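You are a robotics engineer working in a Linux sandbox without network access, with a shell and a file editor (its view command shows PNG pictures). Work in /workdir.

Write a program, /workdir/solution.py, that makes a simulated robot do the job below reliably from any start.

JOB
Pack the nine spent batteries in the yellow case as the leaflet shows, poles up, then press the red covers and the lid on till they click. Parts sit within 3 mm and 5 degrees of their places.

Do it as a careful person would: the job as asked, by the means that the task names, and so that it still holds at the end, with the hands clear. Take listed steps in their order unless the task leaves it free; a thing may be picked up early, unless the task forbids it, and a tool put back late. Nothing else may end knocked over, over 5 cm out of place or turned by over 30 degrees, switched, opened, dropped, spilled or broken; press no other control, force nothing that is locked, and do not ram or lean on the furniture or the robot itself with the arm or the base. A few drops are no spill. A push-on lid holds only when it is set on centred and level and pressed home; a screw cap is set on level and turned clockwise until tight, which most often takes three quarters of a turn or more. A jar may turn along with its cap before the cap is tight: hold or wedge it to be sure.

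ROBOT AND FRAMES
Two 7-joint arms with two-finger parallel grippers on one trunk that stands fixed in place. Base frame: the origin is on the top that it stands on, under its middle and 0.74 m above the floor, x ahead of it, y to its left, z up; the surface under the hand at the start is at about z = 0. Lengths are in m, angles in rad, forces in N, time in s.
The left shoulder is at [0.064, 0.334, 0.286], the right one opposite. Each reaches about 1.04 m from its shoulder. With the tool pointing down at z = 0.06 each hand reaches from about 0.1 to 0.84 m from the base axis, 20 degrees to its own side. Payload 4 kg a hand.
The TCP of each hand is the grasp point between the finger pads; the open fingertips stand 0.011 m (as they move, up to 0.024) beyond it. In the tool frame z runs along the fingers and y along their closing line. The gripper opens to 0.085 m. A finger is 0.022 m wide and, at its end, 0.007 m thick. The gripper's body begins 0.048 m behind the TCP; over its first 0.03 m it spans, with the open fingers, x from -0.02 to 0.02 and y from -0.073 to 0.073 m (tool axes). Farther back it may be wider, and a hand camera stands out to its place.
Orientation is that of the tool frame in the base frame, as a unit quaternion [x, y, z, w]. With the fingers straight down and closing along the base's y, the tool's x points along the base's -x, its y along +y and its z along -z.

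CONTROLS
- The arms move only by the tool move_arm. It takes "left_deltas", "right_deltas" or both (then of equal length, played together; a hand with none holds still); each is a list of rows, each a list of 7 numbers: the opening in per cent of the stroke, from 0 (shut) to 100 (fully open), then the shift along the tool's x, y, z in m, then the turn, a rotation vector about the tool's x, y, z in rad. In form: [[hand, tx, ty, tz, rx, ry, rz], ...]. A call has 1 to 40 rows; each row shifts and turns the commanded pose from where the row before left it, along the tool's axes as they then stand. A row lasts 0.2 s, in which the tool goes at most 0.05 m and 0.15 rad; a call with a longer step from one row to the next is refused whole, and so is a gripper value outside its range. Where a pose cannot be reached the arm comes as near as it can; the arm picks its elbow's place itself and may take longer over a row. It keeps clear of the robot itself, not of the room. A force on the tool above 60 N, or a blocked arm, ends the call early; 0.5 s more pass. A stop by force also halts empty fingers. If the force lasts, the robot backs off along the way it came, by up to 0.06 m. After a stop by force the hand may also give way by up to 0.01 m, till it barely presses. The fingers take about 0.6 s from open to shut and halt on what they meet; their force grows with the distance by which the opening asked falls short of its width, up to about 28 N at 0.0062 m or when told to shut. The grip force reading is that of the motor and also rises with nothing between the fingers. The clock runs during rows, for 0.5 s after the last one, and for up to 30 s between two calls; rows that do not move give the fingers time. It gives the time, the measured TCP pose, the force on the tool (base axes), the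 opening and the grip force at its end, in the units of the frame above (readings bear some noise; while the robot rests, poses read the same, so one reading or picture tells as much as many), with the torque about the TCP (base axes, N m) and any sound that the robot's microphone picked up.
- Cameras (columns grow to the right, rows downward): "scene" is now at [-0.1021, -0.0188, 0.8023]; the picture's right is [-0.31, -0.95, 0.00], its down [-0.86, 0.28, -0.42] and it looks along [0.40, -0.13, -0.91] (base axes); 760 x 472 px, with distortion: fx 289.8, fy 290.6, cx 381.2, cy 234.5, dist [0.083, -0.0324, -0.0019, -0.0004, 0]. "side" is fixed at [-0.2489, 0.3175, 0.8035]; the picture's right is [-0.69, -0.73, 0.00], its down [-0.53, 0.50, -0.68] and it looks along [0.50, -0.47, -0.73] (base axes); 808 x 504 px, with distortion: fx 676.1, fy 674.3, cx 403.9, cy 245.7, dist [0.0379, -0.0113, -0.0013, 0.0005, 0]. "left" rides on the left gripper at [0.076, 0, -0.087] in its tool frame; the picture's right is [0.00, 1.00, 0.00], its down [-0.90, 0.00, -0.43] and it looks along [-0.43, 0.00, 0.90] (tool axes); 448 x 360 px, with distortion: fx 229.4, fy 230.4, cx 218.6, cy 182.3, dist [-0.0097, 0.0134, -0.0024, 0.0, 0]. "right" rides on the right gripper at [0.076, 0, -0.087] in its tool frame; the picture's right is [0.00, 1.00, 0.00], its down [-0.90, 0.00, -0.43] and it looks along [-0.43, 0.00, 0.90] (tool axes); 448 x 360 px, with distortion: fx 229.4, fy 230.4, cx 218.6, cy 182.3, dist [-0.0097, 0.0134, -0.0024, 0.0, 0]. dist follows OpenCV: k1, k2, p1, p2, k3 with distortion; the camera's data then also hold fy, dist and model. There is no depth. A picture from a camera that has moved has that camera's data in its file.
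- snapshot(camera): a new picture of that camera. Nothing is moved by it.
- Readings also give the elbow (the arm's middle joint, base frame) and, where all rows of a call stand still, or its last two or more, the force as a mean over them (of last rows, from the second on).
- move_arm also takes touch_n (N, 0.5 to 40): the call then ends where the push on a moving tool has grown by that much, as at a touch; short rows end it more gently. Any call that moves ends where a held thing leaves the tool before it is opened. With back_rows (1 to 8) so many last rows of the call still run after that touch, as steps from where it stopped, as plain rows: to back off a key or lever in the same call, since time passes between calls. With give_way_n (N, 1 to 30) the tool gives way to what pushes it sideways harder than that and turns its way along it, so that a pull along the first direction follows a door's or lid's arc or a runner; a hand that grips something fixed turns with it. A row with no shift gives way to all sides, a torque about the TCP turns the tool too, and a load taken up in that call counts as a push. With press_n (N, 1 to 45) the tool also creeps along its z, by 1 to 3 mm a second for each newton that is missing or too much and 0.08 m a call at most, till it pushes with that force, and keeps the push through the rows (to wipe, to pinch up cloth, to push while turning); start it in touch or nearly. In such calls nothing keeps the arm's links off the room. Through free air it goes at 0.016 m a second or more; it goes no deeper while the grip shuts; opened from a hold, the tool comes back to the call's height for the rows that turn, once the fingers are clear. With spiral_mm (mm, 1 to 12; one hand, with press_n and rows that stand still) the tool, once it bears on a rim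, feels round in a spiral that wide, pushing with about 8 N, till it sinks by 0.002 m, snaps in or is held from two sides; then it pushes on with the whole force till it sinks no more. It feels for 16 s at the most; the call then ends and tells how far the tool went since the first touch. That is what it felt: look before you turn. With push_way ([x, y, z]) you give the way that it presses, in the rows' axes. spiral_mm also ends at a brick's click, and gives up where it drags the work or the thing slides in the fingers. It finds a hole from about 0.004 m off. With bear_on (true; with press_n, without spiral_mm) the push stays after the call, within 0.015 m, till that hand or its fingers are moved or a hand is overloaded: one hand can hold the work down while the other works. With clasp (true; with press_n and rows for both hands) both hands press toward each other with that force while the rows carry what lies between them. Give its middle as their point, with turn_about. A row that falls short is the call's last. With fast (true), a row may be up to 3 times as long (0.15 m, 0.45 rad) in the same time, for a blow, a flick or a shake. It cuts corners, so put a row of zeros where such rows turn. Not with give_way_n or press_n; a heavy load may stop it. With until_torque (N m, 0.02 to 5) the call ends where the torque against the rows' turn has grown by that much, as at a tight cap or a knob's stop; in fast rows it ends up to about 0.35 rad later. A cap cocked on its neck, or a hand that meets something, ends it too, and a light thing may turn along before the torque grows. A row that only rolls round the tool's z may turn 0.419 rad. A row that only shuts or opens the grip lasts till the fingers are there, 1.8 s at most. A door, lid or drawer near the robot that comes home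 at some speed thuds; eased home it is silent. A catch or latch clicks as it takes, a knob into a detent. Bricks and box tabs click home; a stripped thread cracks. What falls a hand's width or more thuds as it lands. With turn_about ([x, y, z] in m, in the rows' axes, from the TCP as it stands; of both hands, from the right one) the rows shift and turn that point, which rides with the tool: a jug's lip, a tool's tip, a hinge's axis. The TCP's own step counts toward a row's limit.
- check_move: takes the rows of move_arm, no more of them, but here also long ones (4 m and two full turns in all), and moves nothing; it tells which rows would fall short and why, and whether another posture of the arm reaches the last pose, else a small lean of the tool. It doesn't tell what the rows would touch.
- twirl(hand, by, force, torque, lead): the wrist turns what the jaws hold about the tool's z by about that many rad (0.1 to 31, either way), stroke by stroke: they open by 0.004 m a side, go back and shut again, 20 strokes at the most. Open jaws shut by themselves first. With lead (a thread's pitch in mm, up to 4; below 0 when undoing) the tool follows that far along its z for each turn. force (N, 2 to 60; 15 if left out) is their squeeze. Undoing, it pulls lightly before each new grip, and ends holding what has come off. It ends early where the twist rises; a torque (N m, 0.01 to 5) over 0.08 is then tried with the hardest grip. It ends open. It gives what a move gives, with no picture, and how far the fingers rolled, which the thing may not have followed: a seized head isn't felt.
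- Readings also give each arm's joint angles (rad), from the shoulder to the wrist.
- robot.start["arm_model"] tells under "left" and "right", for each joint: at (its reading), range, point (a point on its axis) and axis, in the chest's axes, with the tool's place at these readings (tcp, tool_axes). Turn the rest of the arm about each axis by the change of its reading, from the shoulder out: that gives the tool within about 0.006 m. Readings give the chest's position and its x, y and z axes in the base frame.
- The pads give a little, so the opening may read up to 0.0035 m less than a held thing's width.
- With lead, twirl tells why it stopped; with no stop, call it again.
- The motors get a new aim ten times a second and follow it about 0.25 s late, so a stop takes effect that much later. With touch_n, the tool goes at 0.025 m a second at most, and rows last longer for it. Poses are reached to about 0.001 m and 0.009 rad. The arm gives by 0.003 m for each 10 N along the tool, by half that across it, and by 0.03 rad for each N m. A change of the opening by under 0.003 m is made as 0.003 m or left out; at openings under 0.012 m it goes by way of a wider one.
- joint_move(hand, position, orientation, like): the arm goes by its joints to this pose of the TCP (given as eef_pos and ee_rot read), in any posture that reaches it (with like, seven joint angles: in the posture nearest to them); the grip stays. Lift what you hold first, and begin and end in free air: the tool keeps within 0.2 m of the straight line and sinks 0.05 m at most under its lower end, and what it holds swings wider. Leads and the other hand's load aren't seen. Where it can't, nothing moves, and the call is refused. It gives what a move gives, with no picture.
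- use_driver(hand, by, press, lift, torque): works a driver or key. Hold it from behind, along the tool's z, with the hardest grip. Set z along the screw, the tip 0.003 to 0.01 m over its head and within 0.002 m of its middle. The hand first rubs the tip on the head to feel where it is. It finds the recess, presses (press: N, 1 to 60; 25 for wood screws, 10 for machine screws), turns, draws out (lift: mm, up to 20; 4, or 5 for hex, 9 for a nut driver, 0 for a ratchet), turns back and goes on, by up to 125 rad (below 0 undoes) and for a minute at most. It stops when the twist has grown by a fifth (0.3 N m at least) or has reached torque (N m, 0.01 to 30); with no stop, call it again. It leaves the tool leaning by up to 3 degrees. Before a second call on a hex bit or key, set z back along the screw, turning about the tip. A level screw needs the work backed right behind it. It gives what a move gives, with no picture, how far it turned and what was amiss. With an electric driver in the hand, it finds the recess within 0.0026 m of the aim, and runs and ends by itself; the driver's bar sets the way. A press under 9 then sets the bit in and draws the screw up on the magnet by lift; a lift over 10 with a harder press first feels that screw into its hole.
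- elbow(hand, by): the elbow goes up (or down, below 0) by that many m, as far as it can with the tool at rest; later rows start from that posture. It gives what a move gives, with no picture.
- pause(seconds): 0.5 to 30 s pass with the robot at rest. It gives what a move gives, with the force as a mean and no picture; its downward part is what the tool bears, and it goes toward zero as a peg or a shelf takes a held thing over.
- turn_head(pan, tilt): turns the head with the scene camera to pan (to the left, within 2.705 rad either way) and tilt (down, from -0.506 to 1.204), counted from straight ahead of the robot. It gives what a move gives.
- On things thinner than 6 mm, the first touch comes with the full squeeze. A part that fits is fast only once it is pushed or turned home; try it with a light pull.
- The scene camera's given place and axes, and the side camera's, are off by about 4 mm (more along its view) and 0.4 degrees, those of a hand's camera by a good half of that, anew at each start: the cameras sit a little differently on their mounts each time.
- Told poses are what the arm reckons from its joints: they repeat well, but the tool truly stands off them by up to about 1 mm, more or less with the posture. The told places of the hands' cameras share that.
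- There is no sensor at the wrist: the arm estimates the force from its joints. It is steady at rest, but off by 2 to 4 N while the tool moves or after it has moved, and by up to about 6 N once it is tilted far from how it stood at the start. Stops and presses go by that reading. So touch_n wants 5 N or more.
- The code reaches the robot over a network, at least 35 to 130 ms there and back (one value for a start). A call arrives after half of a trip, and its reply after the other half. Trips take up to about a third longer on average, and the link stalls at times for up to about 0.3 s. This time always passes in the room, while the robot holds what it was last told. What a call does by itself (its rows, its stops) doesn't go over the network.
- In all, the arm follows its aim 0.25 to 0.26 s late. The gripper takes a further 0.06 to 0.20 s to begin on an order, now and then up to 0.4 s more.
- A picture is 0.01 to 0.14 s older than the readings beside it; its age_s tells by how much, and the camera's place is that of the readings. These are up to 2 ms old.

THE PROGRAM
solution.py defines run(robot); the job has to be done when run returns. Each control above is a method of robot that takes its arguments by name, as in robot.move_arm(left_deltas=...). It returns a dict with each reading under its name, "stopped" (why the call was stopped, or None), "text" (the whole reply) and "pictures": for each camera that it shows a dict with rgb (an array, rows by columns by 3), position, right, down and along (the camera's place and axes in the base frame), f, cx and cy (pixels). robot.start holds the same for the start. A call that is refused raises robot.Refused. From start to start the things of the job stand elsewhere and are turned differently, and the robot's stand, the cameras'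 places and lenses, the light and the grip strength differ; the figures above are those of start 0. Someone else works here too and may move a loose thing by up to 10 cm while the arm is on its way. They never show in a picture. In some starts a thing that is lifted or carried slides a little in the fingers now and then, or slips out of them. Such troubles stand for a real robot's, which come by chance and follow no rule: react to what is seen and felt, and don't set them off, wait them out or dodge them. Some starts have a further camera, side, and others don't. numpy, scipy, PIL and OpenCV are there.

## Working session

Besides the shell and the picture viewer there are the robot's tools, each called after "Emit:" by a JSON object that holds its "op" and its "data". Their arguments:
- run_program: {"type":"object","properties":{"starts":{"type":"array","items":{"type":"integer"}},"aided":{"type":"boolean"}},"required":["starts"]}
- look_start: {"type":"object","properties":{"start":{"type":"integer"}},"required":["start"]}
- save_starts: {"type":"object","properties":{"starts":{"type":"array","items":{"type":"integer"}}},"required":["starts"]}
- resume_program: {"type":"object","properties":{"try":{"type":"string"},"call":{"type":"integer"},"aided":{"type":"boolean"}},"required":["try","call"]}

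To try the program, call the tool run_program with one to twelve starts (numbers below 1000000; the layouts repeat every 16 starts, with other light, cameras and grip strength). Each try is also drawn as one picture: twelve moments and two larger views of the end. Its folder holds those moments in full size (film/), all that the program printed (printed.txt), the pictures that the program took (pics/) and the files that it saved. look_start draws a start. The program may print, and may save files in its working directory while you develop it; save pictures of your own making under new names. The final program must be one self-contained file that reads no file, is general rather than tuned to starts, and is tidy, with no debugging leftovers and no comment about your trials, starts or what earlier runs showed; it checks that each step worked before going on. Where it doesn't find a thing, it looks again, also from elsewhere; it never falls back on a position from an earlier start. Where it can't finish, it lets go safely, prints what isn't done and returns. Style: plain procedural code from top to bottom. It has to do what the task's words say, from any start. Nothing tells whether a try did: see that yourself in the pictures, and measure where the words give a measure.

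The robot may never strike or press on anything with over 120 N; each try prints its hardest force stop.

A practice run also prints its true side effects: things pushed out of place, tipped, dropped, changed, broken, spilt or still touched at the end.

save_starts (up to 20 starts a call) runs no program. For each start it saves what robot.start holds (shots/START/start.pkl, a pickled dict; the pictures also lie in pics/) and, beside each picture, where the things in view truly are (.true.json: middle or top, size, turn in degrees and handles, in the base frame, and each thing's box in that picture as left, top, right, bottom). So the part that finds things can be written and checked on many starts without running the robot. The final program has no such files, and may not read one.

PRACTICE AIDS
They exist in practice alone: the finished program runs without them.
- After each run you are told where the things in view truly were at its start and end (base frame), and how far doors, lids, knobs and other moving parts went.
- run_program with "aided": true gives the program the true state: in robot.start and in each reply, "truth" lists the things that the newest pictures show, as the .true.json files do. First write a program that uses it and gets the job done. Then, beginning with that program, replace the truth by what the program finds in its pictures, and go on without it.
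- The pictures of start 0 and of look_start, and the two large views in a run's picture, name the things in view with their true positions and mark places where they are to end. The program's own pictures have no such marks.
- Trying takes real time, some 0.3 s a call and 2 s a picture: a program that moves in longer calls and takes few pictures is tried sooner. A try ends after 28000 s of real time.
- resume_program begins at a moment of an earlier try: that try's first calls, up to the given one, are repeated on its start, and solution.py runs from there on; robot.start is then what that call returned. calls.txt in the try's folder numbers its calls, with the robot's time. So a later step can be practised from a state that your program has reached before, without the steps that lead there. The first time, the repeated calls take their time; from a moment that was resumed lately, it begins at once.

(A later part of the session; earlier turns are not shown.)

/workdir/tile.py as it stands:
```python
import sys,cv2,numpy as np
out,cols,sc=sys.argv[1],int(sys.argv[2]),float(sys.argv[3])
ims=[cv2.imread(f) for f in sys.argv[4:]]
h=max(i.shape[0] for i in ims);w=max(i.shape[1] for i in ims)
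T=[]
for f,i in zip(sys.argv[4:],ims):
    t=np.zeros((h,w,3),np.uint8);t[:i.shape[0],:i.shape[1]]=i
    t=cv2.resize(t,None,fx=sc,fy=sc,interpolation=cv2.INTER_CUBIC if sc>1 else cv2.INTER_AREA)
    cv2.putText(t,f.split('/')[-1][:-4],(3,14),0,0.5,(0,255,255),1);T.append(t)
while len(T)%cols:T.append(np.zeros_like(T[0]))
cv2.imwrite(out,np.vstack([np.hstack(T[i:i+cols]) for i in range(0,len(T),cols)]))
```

View /workdir/v/a.png

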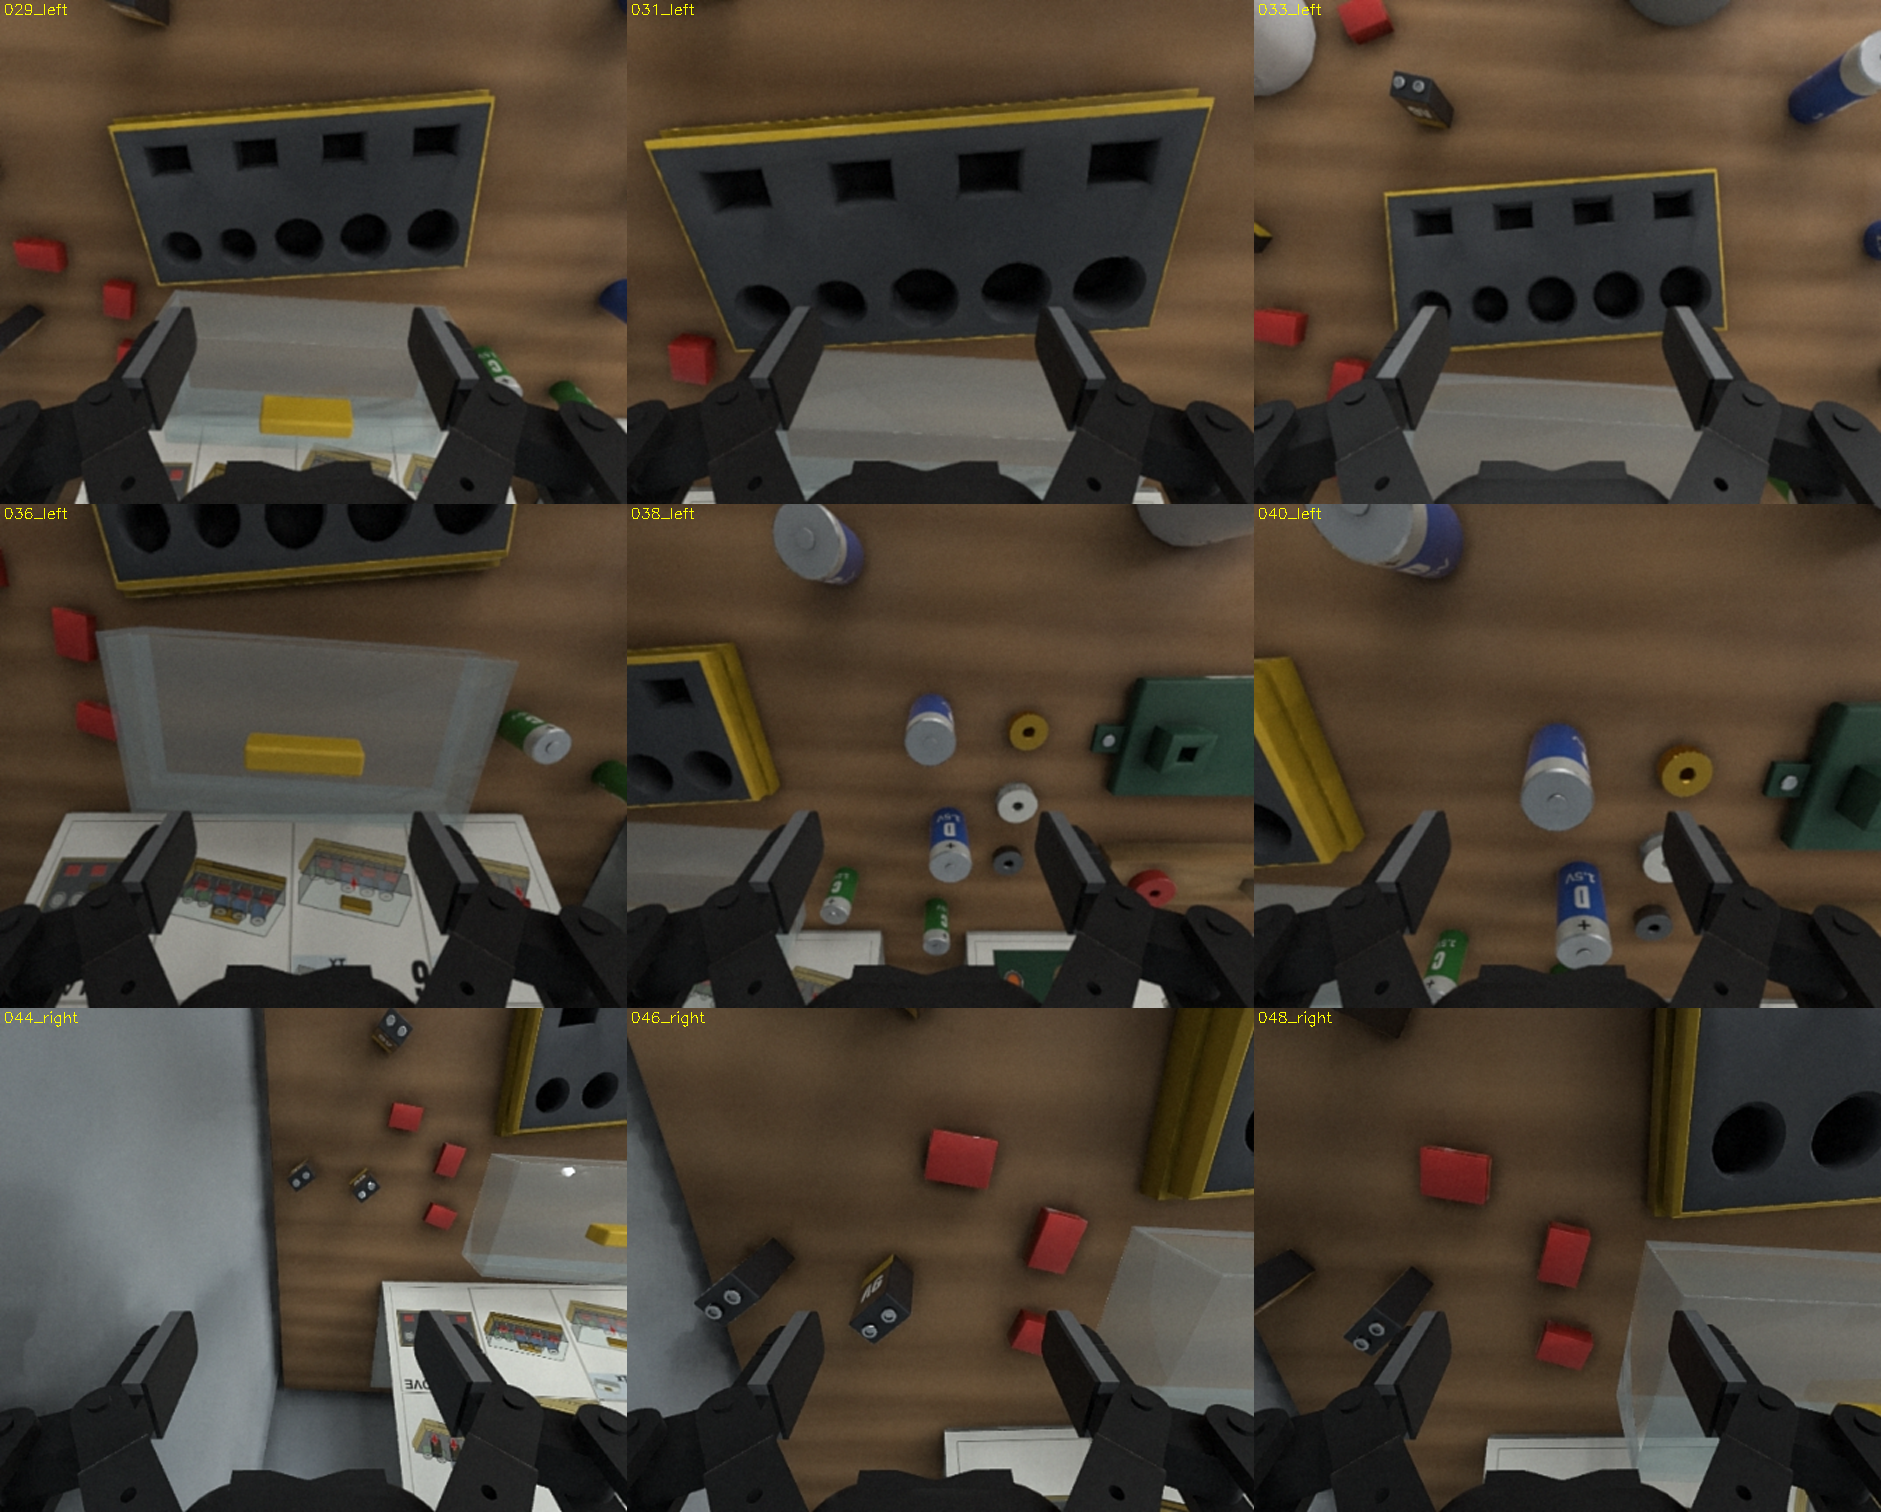

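```bash
cd /workdir; cat > dv.py <<'EOF'
import json,cv2,numpy as np
def load(path):
    p=json.load(open(path+'.json'))
    p={k:(np.array(v,float) if isinstance(v,list) else v) for k,v in p.items()}
    p['rgb']=cv2.imread(path+'.png')[:,:,::-1].copy()
    return p
def proj(p,X):
    d=np.asarray(X,float)-p['position']
    z=d@p['along'];x=d@p['right']/z;y=d@p['down']/z
    k1,k2,p1,p2,k3=p['dist'];r=x*x+y*y;g=1+r*(k1+r*(k2+r*k3))
    return np.stack([p['f']*(x*g+2*p1*x*y+p2*(r+2*x*x))+p['cx'],p['fy']*(y*g+p1*(r+2*y*y)+2*p2*x*y)+p['cy']],-1)
def back(p,uv,z):
    K=np.array([[p['f'],0,p['cx']],[0,p['fy'],p['cy']],[0,0,1]])
    n=cv2.undistortPoints(np.array(uv,float).reshape(-1,1,2),K,p['dist']).reshape(-1,2)
    r=n[:,:1]*p['right']+n[:,1:]*p['down']+p['along']
    return p['position']+r*((z-p['position'][2])/r[:,2:])
def ortho(p,c,yaw,z,hx,hy,res):
    u=np.arange(-hx,hx,res);v=np.arange(hy,-hy,-res)
    U,V=np.meshgrid(u,v);cs,sn=np.cos(yaw),np.sin(yaw)
    X=np.stack([c[0]+cs*U-sn*V,c[1]+sn*U+cs*V,np.full(U.shape,z)],-1)
    m=proj(p,X).astype(np.float32)
    return cv2.remap(p['rgb'],m[...,0],m[...,1],cv2.INTER_CUBIC)
EOF
python3 - <<'EOF'
from dv import *
o=[]
for n in ['031','033']:
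    p=load(f'runs/003_start0/pics/{n}_left')
    im=ortho(p,(0.234,-0.097),np.radians(-86),0.033,0.135,0.07,0.0002)
    im=(255*(im/255.)**0.6).astype(np.uint8)
    for k in range(-13,14):
        x=int(675+k*50); cv2.line(im,(x,0),(x,12),(255,255,255)); cv2.putText(im,str(k*10),(x-12,25),0,0.4,(255,255,255))
    for k in range(-6,7):
        y=int(350-k*50); cv2.line(im,(0,y),(12,y),(255,255,255)); cv2.putText(im,str(k*10),(14,y+4),0,0.4,(255,255,255))
    o.append(im)
cv2.imwrite('v/a.png',np.vstack(o)[:,:,::-1])
EOF
```

```text
(no output)
```

View /workdir/v/a.png

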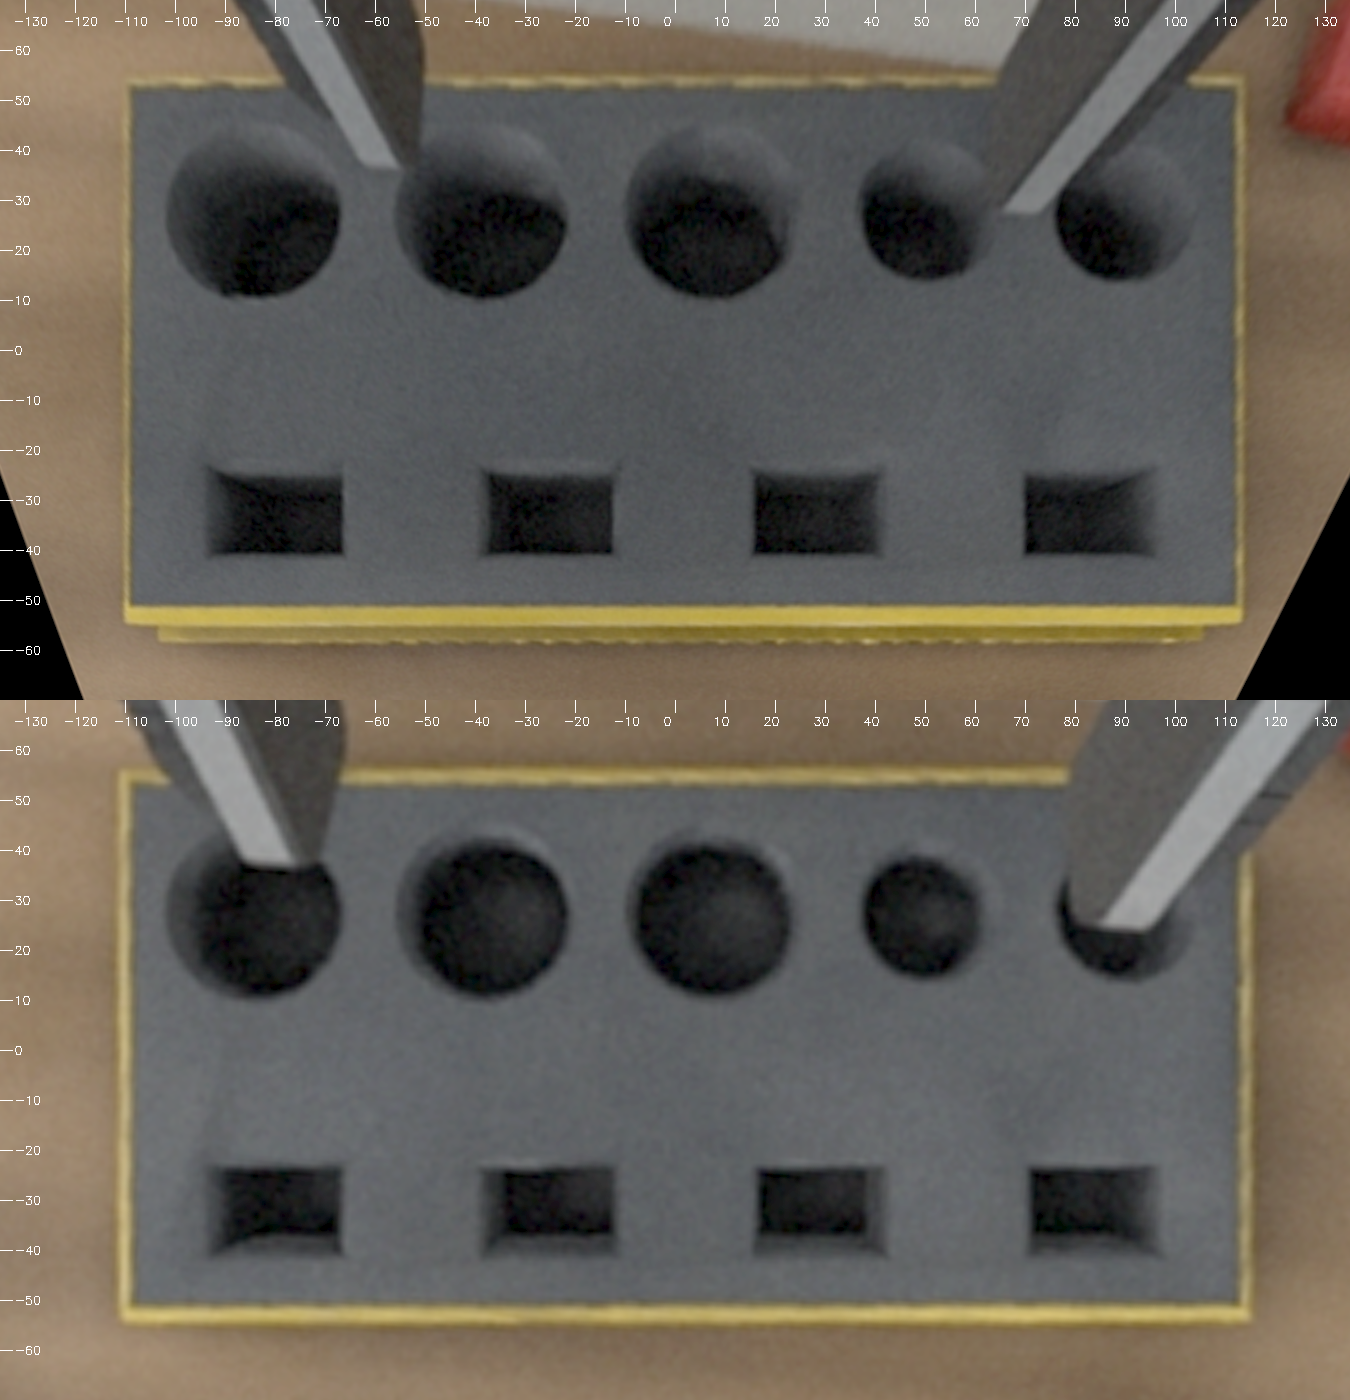

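```bash
cd /workdir; cat > lib.py <<'EOF'
import numpy as np, time, os, pickle
from scipy.spatial.transform import Rotation as Rot
np.set_printoptions(precision=4,suppress=True,linewidth=200)
DOWN = np.array([[-1.,0,0],[0,1,0],[0,0,-1]])
def rows_to(p0,R0,p1,R1,g,step=0.04,turn=0.13):
    rv=Rot.from_matrix(R0.T@R1).as_rotvec()
    n=max(1,int(np.ceil(max(np.linalg.norm(p1-p0)/step,np.linalg.norm(rv)/turn))))
    rows=[];R=R0
    for i in range(n):
        rows.append([g]+list(map(float,R.T@((p1-p0)/n)))+list(map(float,rv/n)))
        R=R@Rot.from_rotvec(rv/n).as_matrix()
    return rows
def ori(yaw=0,tilt=0,roll=0):
    return Rot.from_euler('z',yaw,degrees=True).as_matrix()@Rot.from_euler('y',-tilt,degrees=True).as_matrix()@Rot.from_euler('x',roll,degrees=True).as_matrix()@DOWN
class B:
    def __init__(s,robot,verbose=True):
        s.r=robot;s.st=robot.start;s.g={'left':100,'right':100};s.log=[];s.v=verbose;s.pics=[]
    def pose(s,h): return np.array(s.st[h+'_eef_pos']),Rot.from_quat(s.st[h+'_ee_rot']).as_matrix()
    def take(s,h,st,tag=''):
        s.st=st; s.log.append((h,tag,{k:v for k,v in st.items() if k not in('pictures',)}))
        extra={k:v for k,v in st.items() if not k.startswith(('left','right','chest','head')) and k not in('text','pictures','truth','time_s','stopped')}
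        if s.v: print(st['time_s'],h[0],tag,st[h+'_eef_pos'],st[h+'_ee_rot'],'F',st[h+'_force'],'w',st[h+'_width'],st[h+'_gripper_force'],st['stopped'] or '',extra or '', st[h+'_joint angles'] if s.v>1 else '')
    def go(s,h,p,R=None,g=None,step=0.04,hold=0,**k):
        p0,R0=s.pose(h)
        if g is not None: s.g[h]=g
        if R is None: R=R0
        rows=rows_to(p0,R0,np.array(p,float),R,s.g[h],step)+[[s.g[h],0,0,0,0,0,0]]*hold
        s.take(h,s.r.move_arm(**{h+'_deltas':rows},**k),str(np.round(p,4)))
    def rel(s,h,rows,**k):
        s.take(h,s.r.move_arm(**{h+'_deltas':[[s.g[h]]+list(map(float,r)) for r in rows]},**k),'rel')
    def grip(s,h,g,n=1):
        s.g[h]=g; s.take(h,s.r.move_arm(**{h+'_deltas':[[g,0,0,0,0,0,0]]*n}),'grip')
    def jm(s,h,p,R,like=None):
        k={} if like is None else {'like':list(map(float,like))}
        try: s.take(h,s.r.joint_move(hand=h,position=list(map(float,p)),orientation=list(map(float,Rot.from_matrix(R).as_quat())),**k),'jm')
        except s.r.Refused as e: print('refused',e)
    def snap(s,c):
        r=s.r.snapshot(camera=c); s.pics.append((c,r['pictures'][c],{k:v for k,v in s.st.items() if k not in('pictures','text')},r.get('truth'))); return r
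    def save(s): pickle.dump((s.log,s.pics,{k:v for k,v in s.r.start.items() if k!='pictures'}),open('log.pkl','wb'))
def fk(m,q):
    R=np.eye(3);t=np.zeros(3);P=[];A=[]
    for i in range(7):
        a=np.array(m['axis'][i]);p=np.array(m['point'][i])
        P.append(R@p+t);A.append(R@a)
        Ri=Rot.from_rotvec(a/np.linalg.norm(a)*(q[i]-m['at'][i])).as_matrix()
        t=t+R@(p-Ri@p);R=R@Ri
    c=np.array([0,0,0.2858])
    return np.array(P)+c,np.array(A),R@np.array(m['tcp'])+t+c,R@np.array(m['tool_axes']).T
def jac(m,q):
    P,A,p,R=fk(m,q)
    return np.vstack([np.cross(A,p-P).T,A.T]),p,R
def ik(m,q,p1,R1,n=60):
    q=np.array(q,float)
    for i in range(n):
        J,p,R=jac(m,q)
        e=np.r_[p1-p,Rot.from_matrix(R1@R.T).as_rotvec()]
        s=min(1,0.02/max(np.linalg.norm(e[:3]),1e-9),0.05/max(np.linalg.norm(e[3:]),1e-9))
        q+=np.linalg.pinv(J)@e*s
    return q
EOF
cat > solution.py <<'EOF'
import sys; sys.path.insert(0,'/workdir')
from lib import *
def run(robot):
    b=B(robot,2); m=robot.start['arm_model']
    def go(h,p,R,**k):
        q0=b.st[h+'_joint angles']
        b.go(h,p,R,**k)
        print('     pinv',np.round(ik(m[h],q0,*b.pose(h)),3),'elbow',b.st[h+'_elbow'],'fkerr',np.round(1000*(fk(m[h],b.st[h+'_joint angles'])[2]-b.pose(h)[0]),1))
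    print(b.st['right_joint angles'])
    go('left',[0.35,0.2,0.25],ori())
    go('right',[0.3,-0.55,0.25],ori())
    go('right',[0.3,-0.55,0.25],ori(),hold=10)
    go('right',[0.38,-0.4,0.25],ori())
    go('right',[0.38,-0.4,0.15],ori(),step=0.01)
    go('right',[0.38,-0.4,0.25],ori())
    go('right',[0.38,-0.4,0.25],ori(90))
    go('right',[0.25,-0.1,0.2],ori(90))
    go('right',[0.38,-0.4,0.25],ori(90))
    b.take('right',robot.elbow(hand='right',by=-0.08),'elbow'); print(b.st['right_elbow'])
    go('right',[0.38,-0.4,0.15],ori(90))
    go('right',[0.38,-0.4,0.15],ori(90),hold=10)
    go('right',[0.38,-0.4,0.25],ori(90))
    q=np.array(b.st['right_joint angles'])
    for q3 in (0.5,-0.5):
        l=q.copy(); l[0]+=-(q3-l[2])*0.8; l[2]=q3
        l=ik(m['right'],l,np.array([0.38,-0.4,0.25]),ori(90)); print('like',l)
        b.jm('right',[0.38,-0.4,0.25],ori(90),l)
        go('right',[0.38,-0.4,0.15],ori(90),step=0.01)
        go('right',[0.38,-0.4,0.25],ori(90))
    print(b.st['text'][-500:])
    b.save()
EOF
```

```text
(no output)
```

Emit:
{"op": "run_program", "data": {"starts": [1]}}

```text
start 1: the program ran to its end; ended at 45 s after 19 calls; force stops 0; side effects: none; picture: runs/004_start1/film.png
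truly, at the start (base frame, m): battery case middle [0.302, -0.479, 0.017], turned -89.0 degrees; large round battery middle [0.311, -0.312, 0.031], turned -25.0 degrees; large round battery middle [0.338, -0.223, 0.031], turned 87.0 degrees; large round battery middle [0.23, -0.284, 0.031], turned -169.0 degrees; medium round battery middle [0.466, -0.288, 0.025], turned 166.0 degrees; medium round battery middle [0.114, -0.409, 0.025], turned -115.0 degrees; block battery middle [0.398, -0.728, 0.024], turned -118.0 degrees; block battery middle [0.101, -0.562, 0.024], turned -6.0 degrees; block battery middle [0.331, -0.695, 0.024], turned -3.0 degrees; block battery middle [0.449, -0.676, 0.024], turned -100.0 degrees; pole cover middle [0.431, -0.624, 0.007], turned 128.0 degrees; pole cover middle [0.148, -0.659, 0.007], turned 35.0 degrees; pole cover middle [0.513, -0.755, 0.007], turned 166.0 degrees; pole cover middle [0.252, -0.669, 0.007], turned -64.0 degrees; battery case lid middle [0.443, -0.455, 0.043], turned -90.0 degrees; centring cone middle [0.428, 0.02, 0.027], turned -90.0 degrees
truly, at the end (base frame, m): battery case middle [0.302, -0.479, 0.017], turned -89.0 degrees; large round battery middle [0.311, -0.312, 0.031], turned -25.0 degrees; large round battery middle [0.338, -0.223, 0.031], turned 87.0 degrees; large round battery middle [0.23, -0.284, 0.031], turned -169.0 degrees; medium round battery middle [0.466, -0.288, 0.025], turned 166.0 degrees; medium round battery middle [0.114, -0.409, 0.025], turned -115.0 degrees; block battery middle [0.398, -0.728, 0.024], turned -118.0 degrees; block battery middle [0.331, -0.695, 0.024], turned -3.0 degrees; block battery middle [0.449, -0.676, 0.024], turned -100.0 degrees; pole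 cover middle [0.431, -0.624, 0.007], turned 128.0 degrees; pole cover middle [0.148, -0.659, 0.007], turned 35.0 degrees; pole cover middle [0.513, -0.755, 0.007], turned 166.0 degrees; pole cover middle [0.252, -0.669, 0.007], turned -64.0 degrees; battery case lid middle [0.443, -0.455, 0.043], turned -90.0 degrees; twine spool middle [0.308, 0.255, 0.037], turned -90.0 degrees; square guide post middle [0.428, 0.115, 0.061], turned -90.0 degrees
, -1.422, 2.093, 0.86, 1.103, -2.297]
     pinv [-1.126  0.756 -1.422  2.093  0.863  1.103 -2.299] elbow [0.1719, -0.591, 0.597] fkerr [-0.6 -0.   0.2]
33.9 r [ 0.38 -0.4   0.25] [0.3798, -0.4001, 0.2502] [-0.707, 0.708, 0.0, 0.0] F [1.5, 0.5, -2.8] w 0.0853 0.0   [-1.264, 0.648, -1.644, 1.906, 0.665, 1.349, -2.143]
     pinv [-1.263  0.645 -1.641  1.906  0.662  1.346 -2.14 ] elbow [0.124, -0.5709, 0.625] fkerr [-0.4 -0.6 -0. ]
like [-3.5417 -1.6214  0.2103  1.9382  0.6018  2.7645 -3.7548]
34.9 r jm [0.3798, -0.4002, 0.2501] [-0.707, 0.708, 0.0, 0.0] F [1.2, 1.2, -1.6] w 0.0853 0.2   [-1.271, 0.592, -1.59, 1.904, 0.616, 1.307, -2.079]
37.7 r [ 0.38 -0.4   0.15] [0.3801, -0.4002, 0.1503] [0.707, -0.707, -0.001, 0.001] F [-0.8, -1.0, -0.3] w 0.0853 0.3   [-1.117, 0.693, -1.354, 2.091, 0.803, 1.045, -2.227]
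     pinv [-1.116  0.697 -1.359  2.091  0.808  1.052 -2.233] elbow [0.1669, -0.5719, 0.6141] fkerr [ 0.4 -0.  -0. ]
38.9 r [ 0.38 -0.4   0.25] [0.3795, -0.3995, 0.2494] [0.707, -0.707, 0.001, -0.001] F [1.1, -0.4, -1.9] w 0.0853 0.0   [-1.274, 0.583, -1.585, 1.911, 0.611, 1.295, -2.072]
     pinv [-1.274  0.58  -1.581  1.911  0.607  1.291 -2.067] elbow [0.115, -0.5503, 0.6411] fkerr [-0.3 -0.3 -0. ]
like [-1.2348  0.3702 -1.3203  1.9062  0.3906  1.1685 -1.7989]
40.7 r jm [0.3799, -0.4001, 0.2506] [-0.707, 0.707, 0.0, -0.001] F [0.1, -0.9, -1.8] w 0.0853 0.1   [-1.203, 0.326, -1.244, 1.906, 0.34, 1.152, -1.74]
43.5 r [ 0.38 -0.4   0.15] [0.3803, -0.3999, 0.1496] [-0.707, 0.707, 0.0, -0.001] F [-0.1, 0.8, -0.6] w 0.0853 0.0   [-0.979, 0.48, -1.028, 2.096, 0.55, 0.864, -1.944]
     pinv [-0.986  0.486 -1.038  2.096  0.558  0.867 -1.952] elbow [0.1588, -0.4922, 0.661] fkerr [0.1 0.2 0.3]
44.7 r [ 0.38 -0.4   0.25] [0.3799, -0.4003, 0.2503] [0.707, -0.707, 0.001, -0.003] F [-0.4, 1.3, -1.4] w 0.0853 0.1   [-1.216, 0.321, -1.248, 1.909, 0.332, 1.141, -1.726]
     pinv [-1.21   0.316 -1.236  1.91   0.326  1.139 -1.72 ] elbow [0.095, -0.4531, 0.687] fkerr [ 0.7 -0.   0.5]
os: [0.3799, -0.4003, 0.2503]
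right_ee_rot: [0.707, -0.707, 0.001, -0.003]
right_force: [-0.4, 1.3, -1.4]
right_wrist_torque: [-0.33, 0.05, -0.11]
right_width: 0.0853
right_gripper_force: 0.1
right_joint angles: [-1.216, 0.321, -1.248, 1.909, 0.332, 1.141, -1.726]
right_elbow: [0.095, -0.4531, 0.687]
right joints allow a turn about the tool's z of: [1.571, -5.76]
chest position: [0.0001, -0.0, 0.2859]
chest axes: [[1.0, 0.0, 0.0], [0.0, 1.0, 0.0], [0.0, 0.0, 1.0]]
head pan, tilt: [-0.607, 0.984]
```

```bash
cd /workdir; cat $(ls -d runs/* | tail -1)/printed.txt | head -24 | cut -c1-260
```

```text
[-1.082, 0.108, 0.188, 1.737, -0.021, 1.297, -1.868]
2.5 l [0.35 0.2  0.25] [0.3504, 0.1991, 0.2496] [0.0, 1.0, 0.0, 0.0] F [1.2, -0.2, -0.5] w 0.0853 0.0   [0.552, 0.091, 0.145, 1.962, -0.016, 1.089, 2.74]
     pinv [ 0.603  0.091  0.201  1.963 -0.02   1.09   2.748] elbow [0.096, 0.3139, 0.7051] fkerr [-0.3 -0.3  0. ]
4.9 r [ 0.3  -0.55  0.25] [0.2994, -0.5506, 0.2504] [0.001, 1.0, -0.001, 0.001] F [0.1, -0.5, -1.0] w 0.0853 0.0   [-0.757, 0.11, -0.01, 1.939, 0.0, 1.093, -2.395]
     pinv [-0.778  0.109 -0.033  1.939  0.004  1.091 -2.4  ] elbow [0.09, -0.365, 0.704] fkerr [ 0.   0.7 -0.5]
8.4 r [ 0.3  -0.55  0.25] [0.3001, -0.5496, 0.249] [0.0, 1.0, -0.001, 0.001] F [0.6, -0.6, -0.2] w 0.0853 0.1   [-0.756, 0.11, -0.01, 1.941, 0.002, 1.089, -2.398]
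     pinv [-0.755  0.11  -0.011  1.943  0.001  1.086 -2.399] elbow [0.09, -0.366, 0.7041] fkerr [-0.6 -0.7  0.4]
10.8 r [ 0.38 -0.4   0.25] [0.3803, -0.4013, 0.2506] [0.001, 1.0, 0.003, -0.002] F [0.7, -0.4, -1.7] w 0.0853 0.1   [-0.407, 0.127, -0.202, 1.92, 0.024, 1.103, -2.948]
     pinv [-0.43   0.129 -0.227  1.919  0.027  1.102 -2.951] elbow [0.1058, -0.3559, 0.7029] fkerr [-0.2 -0.1  0.1]
14.3 r [ 0.38 -0.4   0.15] [0.3803, -0.3987, 0.1506] [0.001, 1.0, 0.0, 0.0] F [0.3, -0.4, -1.0] w 0.0853 0.2   [-0.394, 0.286, -0.22, 2.115, 0.091, 0.747, -3.026]
     pinv [-0.374  0.285 -0.195  2.115  0.08   0.749 -3.015] elbow [0.166, -0.3801, 0.6901] fkerr [0.5 0.1 0. ]
15.7 r [ 0.38 -0.4   0.25] [0.3795, -0.3997, 0.25] [0.0, 1.0, 0.0, 0.001] F [1.3, 0.1, -2.6] w 0.0853 0.2   [-0.407, 0.12, -0.209, 1.929, 0.028, 1.093, -2.957]
     pinv [-0.429  0.122 -0.234  1.929  0.031  1.092 -2.959] elbow [0.1032, -0.3552, 0.704] fkerr [ 0.1 -0.3  0.5]
18.9 r [ 0.38 -0.4   0.25] [0.38, -0.3999, 0.2501] [0.71, -0.704, 0.0, 0.002] F [-1.3, 0.4, -1.8] w 0.0853 0.0   [-0.501, 0.131, -0.321, 1.922, 0.051, 1.098, -1.403]
     pinv [-0.538  0.134 -0.362  1.921  0.057  1.098 -1.41 ] elbow [0.1039, -0.361, 0.7031] fkerr [-0.  -0.1  0.1]
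21.3 r [ 0.25 -0.1   0.2 ] [0.2504, -0.0988, 0.2] [-0.705, 0.709, 0.001, -0.001] F [1.3, -1.2, -1.1] w 0.0853 0.0   [0.185, 0.199, -0.796, 2.089, 0.175, 0.922, -2.653]
     pinv [ 0.197  0.195 -0.779  2.09   0.169  0.92  -2.647] elbow [0.1379, -0.3231, 0.6991] fkerr [-0.2  0.3  0.2]
24.5 r [ 0.38 -0.4   0.25] [0.3815, -0.3989, 0.2507] [0.71, -0.705, 0.002, -0.003] F [0.4, -0.7, -1.6] w 0.0853 0.0   [-0.504, 0.127, -0.323, 1.925, 0.044, 1.089, -1.4]
     pinv [-0.544  0.13  -0.365  1.924  0.049  1.09  -1.405] elbow [0.1022, -0.3599, 0.703] fkerr [ 0.2  0.3 -0. ]
27.8 r elbow [0.3815, -0.3986, 0.2504] [0.709, -0.705, 0.001, -0.002] F [0.7, 0.1, -0.3] w 0.0853 0.0   [-1.26, 0.648, -1.644, 1.906, 0.667, 1.342, -2.138]
[0.1241, -0.5709, 0.625]
29.7 r [ 0.38 -0.4   0.15] [0.3795, -0.402, 0.1505] [0.707, -0.707, -0.001, -0.001] F [0.8, 0.1, -1.9] w 0.0853 0.0   [-1.138, 0.756, -1.428, 2.093, 0.86, 1.107, -2.29]
     pinv [-1.138  0.751 -1.423  2.093  0.855  1.1   -2.282] elbow [0.169, -0.5921, 0.596] fkerr [-0.4 -0.1 -0.1]
32.5 r [ 0.38 -0.4   0.15] [0.3807, -0.3997, 0.1495] [-0.707, 0.708, 0.0, 0.0] F [0.9, -1.1, -1.9] w 0.0853 0.1   [-1.127, 0.754, -1.422, 2.093, 0.86, 1.103, -2.297]
```

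```bash
cd /workdir; python3 - <<'EOF'
s=open('lib.py').read()
s=s.replace("s.v=verbose;s.pics=[]","s.v=verbose;s.pics=[];s.cmd={h:s.pose(h) for h in('left','right')}")
s=s.replace("""        p0,R0=s.pose(h)
        if g is not None""","""        p0,R0=s.cmd[h]
        if g is not None""")
s=s.replace("""        s.take(h,s.r.move_arm(**{h+'_deltas':rows},**k),str(np.round(p,4)))""","""        s.cmd[h]=(np.array(p,float),R)
        s.take(h,s.r.move_arm(**{h+'_deltas':rows},**k),str(np.round(p,4)))""")
s=s.replace("""        extra={k""","""        if st['stopped']: s.cmd[h]=s.pose(h)
        p,R=s.pose(h); err=np.round(1000*np.r_[p-s.cmd[h][0],Rot.from_matrix(R@s.cmd[h][1].T).as_rotvec()],1)
        extra={k""")
s=s.replace("st[h+'_eef_pos'],st[h+'_ee_rot'],'F'","'err',err,'F'").replace("st['stopped'] or ''","(st['stopped']+str(st[h+'_eef_pos']) if st['stopped'] else '')")
s=s.replace("        k={} if like","        s.cmd[h]=(np.array(p,float),R)\n        k={} if like")
open('lib.py','w').write(s)
EOF
cat > solution.py <<'EOF'
import sys; sys.path.insert(0,'/workdir')
from lib import *
def run(robot):
    b=B(robot,1); h='left'
    b.go(h,[0.3,0.0,0.2],ori())
    for i in range(3): b.grip(h,100)
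    for i in range(4): b.go(h,[0.3+0.0004*(i+1),0.0,0.2])
    for i in range(3): b.go(h,[0.3,0.0,0.19-0.01*i],step=0.005)
    b.take(h,robot.pause(seconds=1),'pause')
    b.take(h,robot.pause(seconds=1),'pause')
    # pictures of the case for measuring
    for yaw,t,p in [(0,0,(0.25,-0.097,0.13)),(0,-20,(0.24,-0.097,0.15)),(0,15,(0.25,-0.097,0.13)),(0,0,(0.25,-0.03,0.07)),(0,0,(0.25,-0.16,0.07)),
                    (-45,0,(0.25,-0.1,0.15)),(-90,0,(0.234,-0.12,0.17)),(-90,0,(0.234,-0.05,0.12)),(-90,15,(0.234,-0.05,0.12)),(-135,0,(0.22,-0.1,0.15)),(-180,0,(0.22,-0.1,0.15)),(-180,15,(0.22,-0.1,0.14)),(-90,0,(0.22,-0.1,0.15)),(0,0,(0.25,-0.1,0.15)),(45,0,(0.25,-0.1,0.15)),(0,30,(0.22,-0.1,0.10))]:
        b.go(h,p,ori(yaw,t)); b.snap(h)
    b.go(h,[0.25,0.05,0.2],ori())
    for g in (100,70,50,40,30,20,0):
        b.grip(h,g); b.snap(h); b.snap('side')
    b.save()
EOF
```

```text
(no output)
```

Emit:
{"op": "run_program", "data": {"starts": [0]}}

```text
start 0: the program ran to its end; ended at 53 s after 67 calls; force stops 0; side effects: none; picture: runs/005_start0/film.png
truly, at the start (base frame, m): battery case middle [0.234, -0.097, 0.017], turned -86.0 degrees; large round battery middle [0.11, 0.103, 0.031], turned -165.0 degrees; large round battery middle [0.218, 0.164, 0.031], turned -66.0 degrees; large round battery middle [0.324, 0.18, 0.031], turned -179.0 degrees; medium round battery middle [0.395, 0.075, 0.025], turned -170.0 degrees; medium round battery middle [0.439, 0.169, 0.025], turned 140.0 degrees; block battery middle [0.119, -0.191, 0.024], turned -102.0 degrees; block battery middle [0.34, -0.417, 0.024], turned 126.0 degrees; block battery middle [0.214, -0.335, 0.024], turned -127.0 degrees; block battery middle [0.351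, -0.35, 0.024], turned 132.0 degrees; pole cover middle [0.39, -0.257, 0.007], turned 70.0 degrees; pole cover middle [0.05, -0.241, 0.007], turned 112.0 degrees; pole cover middle [0.327, -0.258, 0.007], turned -14.0 degrees; pole cover middle [0.284, -0.311, 0.007], turned 80.0 degrees; battery case lid middle [0.389, -0.095, 0.043], turned -94.0 degrees; battery leaflet middle [0.577, -0.105, 0.133], turned -90.0 degrees
truly, at the end (base frame, m): battery case middle [0.234, -0.097, 0.017], turned -86.0 degrees; large round battery middle [0.11, 0.103, 0.031], turned -165.0 degrees; large round battery middle [0.218, 0.164, 0.031], turned -66.0 degrees; large round battery middle [0.324, 0.18, 0.031], turned -179.0 degrees; medium round battery middle [0.395, 0.075, 0.025], turned -170.0 degrees; medium round battery middle [0.439, 0.169, 0.025], turned 140.0 degrees; block battery middle [0.119, -0.191, 0.024], turned -102.0 degrees; block battery middle [0.34, -0.417, 0.024], turned 126.0 degrees; block battery middle [0.214, -0.335, 0.024], turned -127.0 degrees; block battery middle [0.351, -0.35, 0.024], turned 132.0 degrees; pole cover middle [0.39, -0.257, 0.007], turned 70.0 degrees; pole cover middle [0.05, -0.241, 0.007], turned 112.0 degrees; pole cover middle [0.327, -0.258, 0.007], turned -14.0 degrees; pole cover middle [0.284, -0.311, 0.007], turned 80.0 degrees; battery case lid middle [0.389, -0.095, 0.043], turned -94.0 degrees; spindle thumb nut middle [0.228, 0.24, 0.008], turned -90.0 degrees
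1 -0.   0.3 -2.   0.   2. ] F [0.6, 0.9, 0.7] w 0.0853 0.1   
14.8 l [ 0.25  -0.097  0.13 ] err [ 0.7  1.   0.9 -2.   0.   2. ] F [1.1, 0.1, 0.1] w 0.0853 0.1   
16.8 l [ 0.24  -0.097  0.15 ] err [-0.5  0.  -0.1  3.9  0.6 -0.7] F [-0.2, -0.3, 0.4] w 0.0853 0.1   
18.4 l [ 0.25  -0.097  0.13 ] err [ 0.7  0.9  0.6  2.2  3.2 -1.7] F [-0.6, 0.1, -0.5] w 0.0853 0.1   
19.9 l [ 0.25 -0.03  0.07] err [-0.3 -0.2  0.4  4.  -2.  -4. ] F [0.6, -0.1, -1.4] w 0.0853 0.1   
21.5 l [ 0.25 -0.16  0.07] err [-1.  -0.1 -0.6  4.  -2.  -4. ] F [2.7, 0.5, -0.9] w 0.0853 0.0   
23.5 l [ 0.25 -0.1   0.15] err [-0.5  0.3  0.1 -0.8 -1.8 -2.3] F [0.4, -0.9, -2.6] w 0.0853 0.0   
25.5 l [ 0.234 -0.12   0.17 ] err [-0.8 -0.1 -0.1 -4.2 -4.2  1.4] F [1.8, 0.4, -1.3] w 0.0853 0.0   
26.8 l [ 0.234 -0.05   0.12 ] err [ 0.1  0.7  0.2 -2.8 -2.8  2.8] F [1.6, -0.3, -0.9] w 0.0853 0.1   
28.0 l [ 0.234 -0.05   0.12 ] err [-0.1  0.5  0.1  2.4 -4.8 -3.7] F [1.0, 0.6, 1.5] w 0.0853 0.1   
30.6 l [ 0.22 -0.1   0.15] err [  0.3   6.4  -2.9 -30.6  11.1  83.7] F [-0.1, -1.1, -0.2] w 0.0853 0.1   
31.4 l [ 0.22 -0.1   0.15] err [ -0.8   6.5  -2.8 -24.8  20.6 869.1] F [0.2, -0.9, -0.6] w 0.0853 0.1   
32.4 l [ 0.22 -0.1   0.14] err [  -0.8    7.6    2.6   51.8 -131.4  868.7] F [-0.3, -0.8, 0.9] w 0.0853 0.0   
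35.7 l [ 0.22 -0.1   0.15] err [  -1.6    6.8    3.8   42.4 -133.1  875.8] F [-0.1, -0.2, 0.9] w 0.0853 0.0   
38.9 l [ 0.25 -0.1   0.15] err [ -11.9   30.     7.3   47.5 -132.2  873.9] F [-0.2, 1.0, 0.2] w 0.0853 0.1   
40.9 l [ 0.25 -0.1   0.15] err [ -13.    29.2    7.1   46.1 -133.   877.6] F [1.0, 1.7, -2.9] w 0.0853 0.0   
43.1 l [ 0.22 -0.1   0.1 ] err [   2.8   12.     4.    47.4 -131.   877.2] F [-1.1, -0.7, -2.7] w 0.0853 0.0   
44.8 l [0.25 0.05 0.2 ] err [-132.6  -28.7    4.8   43.4 -136.4  872.1] F [1.6, 0.2, -1.8] w 0.0853 0.0   
45.5 l grip err [-132.5  -28.9    4.7   51.7 -134.4  874.7] F [1.5, 0.4, -1.7] w 0.0853 0.1   
46.6 l grip err [-132.5  -28.9    4.6   51.7 -134.4  874.7] F [1.5, 0.3, -1.8] w 0.0592 0.0   
47.9 l grip err [-132.5  -28.9    4.6   51.7 -134.3  872. ] F [1.5, 0.4, -1.7] w 0.0424 0.1   
49.0 l grip err [-132.5  -28.9    4.6   51.7 -134.3  872. ] F [1.5, 0.4, -1.7] w 0.0344 0.1   
50.1 l grip err [-132.5  -28.9    4.6   51.7 -134.3  872. ] F [1.5, 0.4, -1.8] w 0.0252 0.0   
51.4 l grip err [-132.5  -28.9    4.6   51.7 -134.3  872. ] F [1.5, 0.5, -1.7] w 0.0172 0.0   
52.7 l grip err [-132.5  -28.9    4.6   51.7 -134.3  872. ] F [1.5, 0.5, -1.7] w 0.0 19.9
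```

```bash
cd /workdir; cat $(ls -d runs/* | tail -1)/printed.txt | head -16 | cut -c1-260
```

```text
1.2 l [0.3 0.  0.2] err [-0.3 -0.4  0.   0.  -4.   0. ] F [0.8, 0.2, -1.3] w 0.0853 0.0   
1.9 l grip err [ 0.2 -0.1  0.  -2.   0.   2. ] F [0.9, 0.4, -1.4] w 0.0853 0.0   
2.7 l grip err [ 0.1 -0.1 -0.1 -2.   0.   2. ] F [1.0, 0.3, -1.4] w 0.0853 0.1   
3.5 l grip err [ 0.2 -0.1 -0.1 -2.   0.   2. ] F [0.9, 0.3, -1.4] w 0.0853 0.1   
4.2 l [0.3004 0.     0.2   ] err [-0.3 -0.1 -0.1 -2.   0.   2. ] F [0.9, 0.3, -1.4] w 0.0853 0.0   
5.0 l [0.3008 0.     0.2   ] err [-0.4 -0.1  0.2 -2.   0.   2. ] F [0.7, 0.5, -1.1] w 0.0853 0.0   
5.8 l [0.3012 0.     0.2   ] err [-0.1 -0.3  0.1 -2.   0.   2. ] F [0.1, 0.1, -1.0] w 0.0853 0.0   
6.5 l [0.3016 0.     0.2   ] err [-0.5 -0.3  0.1 -2.   0.   2. ] F [0.0, 0.2, -1.0] w 0.0853 0.1   
7.7 l [0.3  0.   0.19] err [-0.2  0.1 -0.3  0.   0.   0. ] F [0.4, 1.5, 0.0] w 0.0853 0.0   
8.8 l [0.3  0.   0.18] err [ 0.  -0.3  0.5  0.   0.   2. ] F [-0.4, 0.2, 0.4] w 0.0853 0.1   
9.8 l [0.3  0.   0.17] err [ 0.1 -0.1  0.2  0.   0.   2. ] F [0.7, 0.7, 0.7] w 0.0853 0.1   
11.3 l pause err [ 0.1 -0.   0.3 -2.   0.   2. ] F [0.6, 0.9, 0.7] w 0.0853 0.1   
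12.9 l pause err [ 0.1 -0.   0.3 -2.   0.   2. ] F [0.6, 0.9, 0.7] w 0.0853 0.1   
14.8 l [ 0.25  -0.097  0.13 ] err [ 0.7  1.   0.9 -2.   0.   2. ] F [1.1, 0.1, 0.1] w 0.0853 0.1   
16.8 l [ 0.24  -0.097  0.15 ] err [-0.5  0.  -0.1  3.9  0.6 -0.7] F [-0.2, -0.3, 0.4] w 0.0853 0.1   
18.4 l [ 0.25  -0.097  0.13 ] err [ 0.7  0.9  0.6  2.2  3.2 -1.7] F [-0.6, 0.1, -0.5] w 0.0853 0.1   
```

```bash
cd /workdir/runs/005_start0/pics; ls *.png | tr '\n' ' '; python3 /workdir/tile.py /workdir/v/a.png 4 1.0 $(ls 0*_left.png | sed -n '2,10p;15,19p;21p;24p'); cd /workdir; python3 -c "
import pickle
log,pics,st=pickle.load(open('runs/005_start0/log.pkl','rb'))
for h,t,d in log[22:24]: print(d['text'][:200], '...', d['text'][-420:])
"
```

```text
000_left.png 000_right.png 000_scene.png 000_side.png 017_left.png 020_left.png 022_left.png 024_left.png 026_left.png 029_left.png 031_left.png 033_left.png 035_left.png 038_left.png 040_left.png 042_left.png 045_left.png 047_left.png 050_left.png 052_left.png 055_left.png 056_side.png 059_left.png 060_side.png 062_left.png 063_side.png 065_left.png 066_side.png 068_left.png 069_side.png 071_left.png 072_side.png 075_left.png 076_side.png time_s: 30.6
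left_eef_pos: [0.2203, -0.0936, 0.1471]
left_ee_rot: [0.907, 0.421, -0.011, 0.012]
left_force: [-0.1, -1.1, -0.2]
left_wrist_torque: [0.1, -0.01, -0.08]
left_width: 0.0853
left_gripper_fo ... ight_force: [0.2, 0.0, 0.1]
right_wrist_torque: [0.01, 0.01, 0.01]
right_width: 0.0853
right_gripper_force: 0.0
right_joint angles: [-1.662, -0.452, -1.007, 1.991, -0.384, 1.419, -2.377]
right_elbow: [0.069, -0.1411, 0.6619]
left joints allow a turn about the tool's z of: [0.0, -6.283]
chest position: [0.0001, -0.0, 0.2859]
chest axes: [[1.0, 0.0, 0.0], [0.0, 1.0, 0.0], [0.0, 0.0, 1.0]]
head pan, tilt: [-0.314, 1.14]
time_s: 31.4
left_eef_pos: [0.2192, -0.0935, 0.1472]
left_ee_rot: [0.907, 0.421, -0.01, 0.012]
left_force: [0.2, -0.9, -0.6]
left_wrist_torque: [0.08, 0.04, -0.11]
left_width: 0.0853
left_gripper_forc ... ght_force: [-0.1, 0.0, 0.0]
right_wrist_torque: [0.0, -0.02, 0.01]
right_width: 0.0853
right_gripper_force: 0.1
right_joint angles: [-1.662, -0.452, -1.007, 1.991, -0.384, 1.419, -2.377]
right_elbow: [0.069, -0.1411, 0.6619]
left joints allow a turn about the tool's z of: [0.0, -6.283]
chest position: [0.0001, -0.0, 0.2859]
chest axes: [[1.0, 0.0, 0.0], [0.0, 1.0, 0.0], [0.0, 0.0, 1.0]]
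head pan, tilt: [-0.314, 1.14]
```

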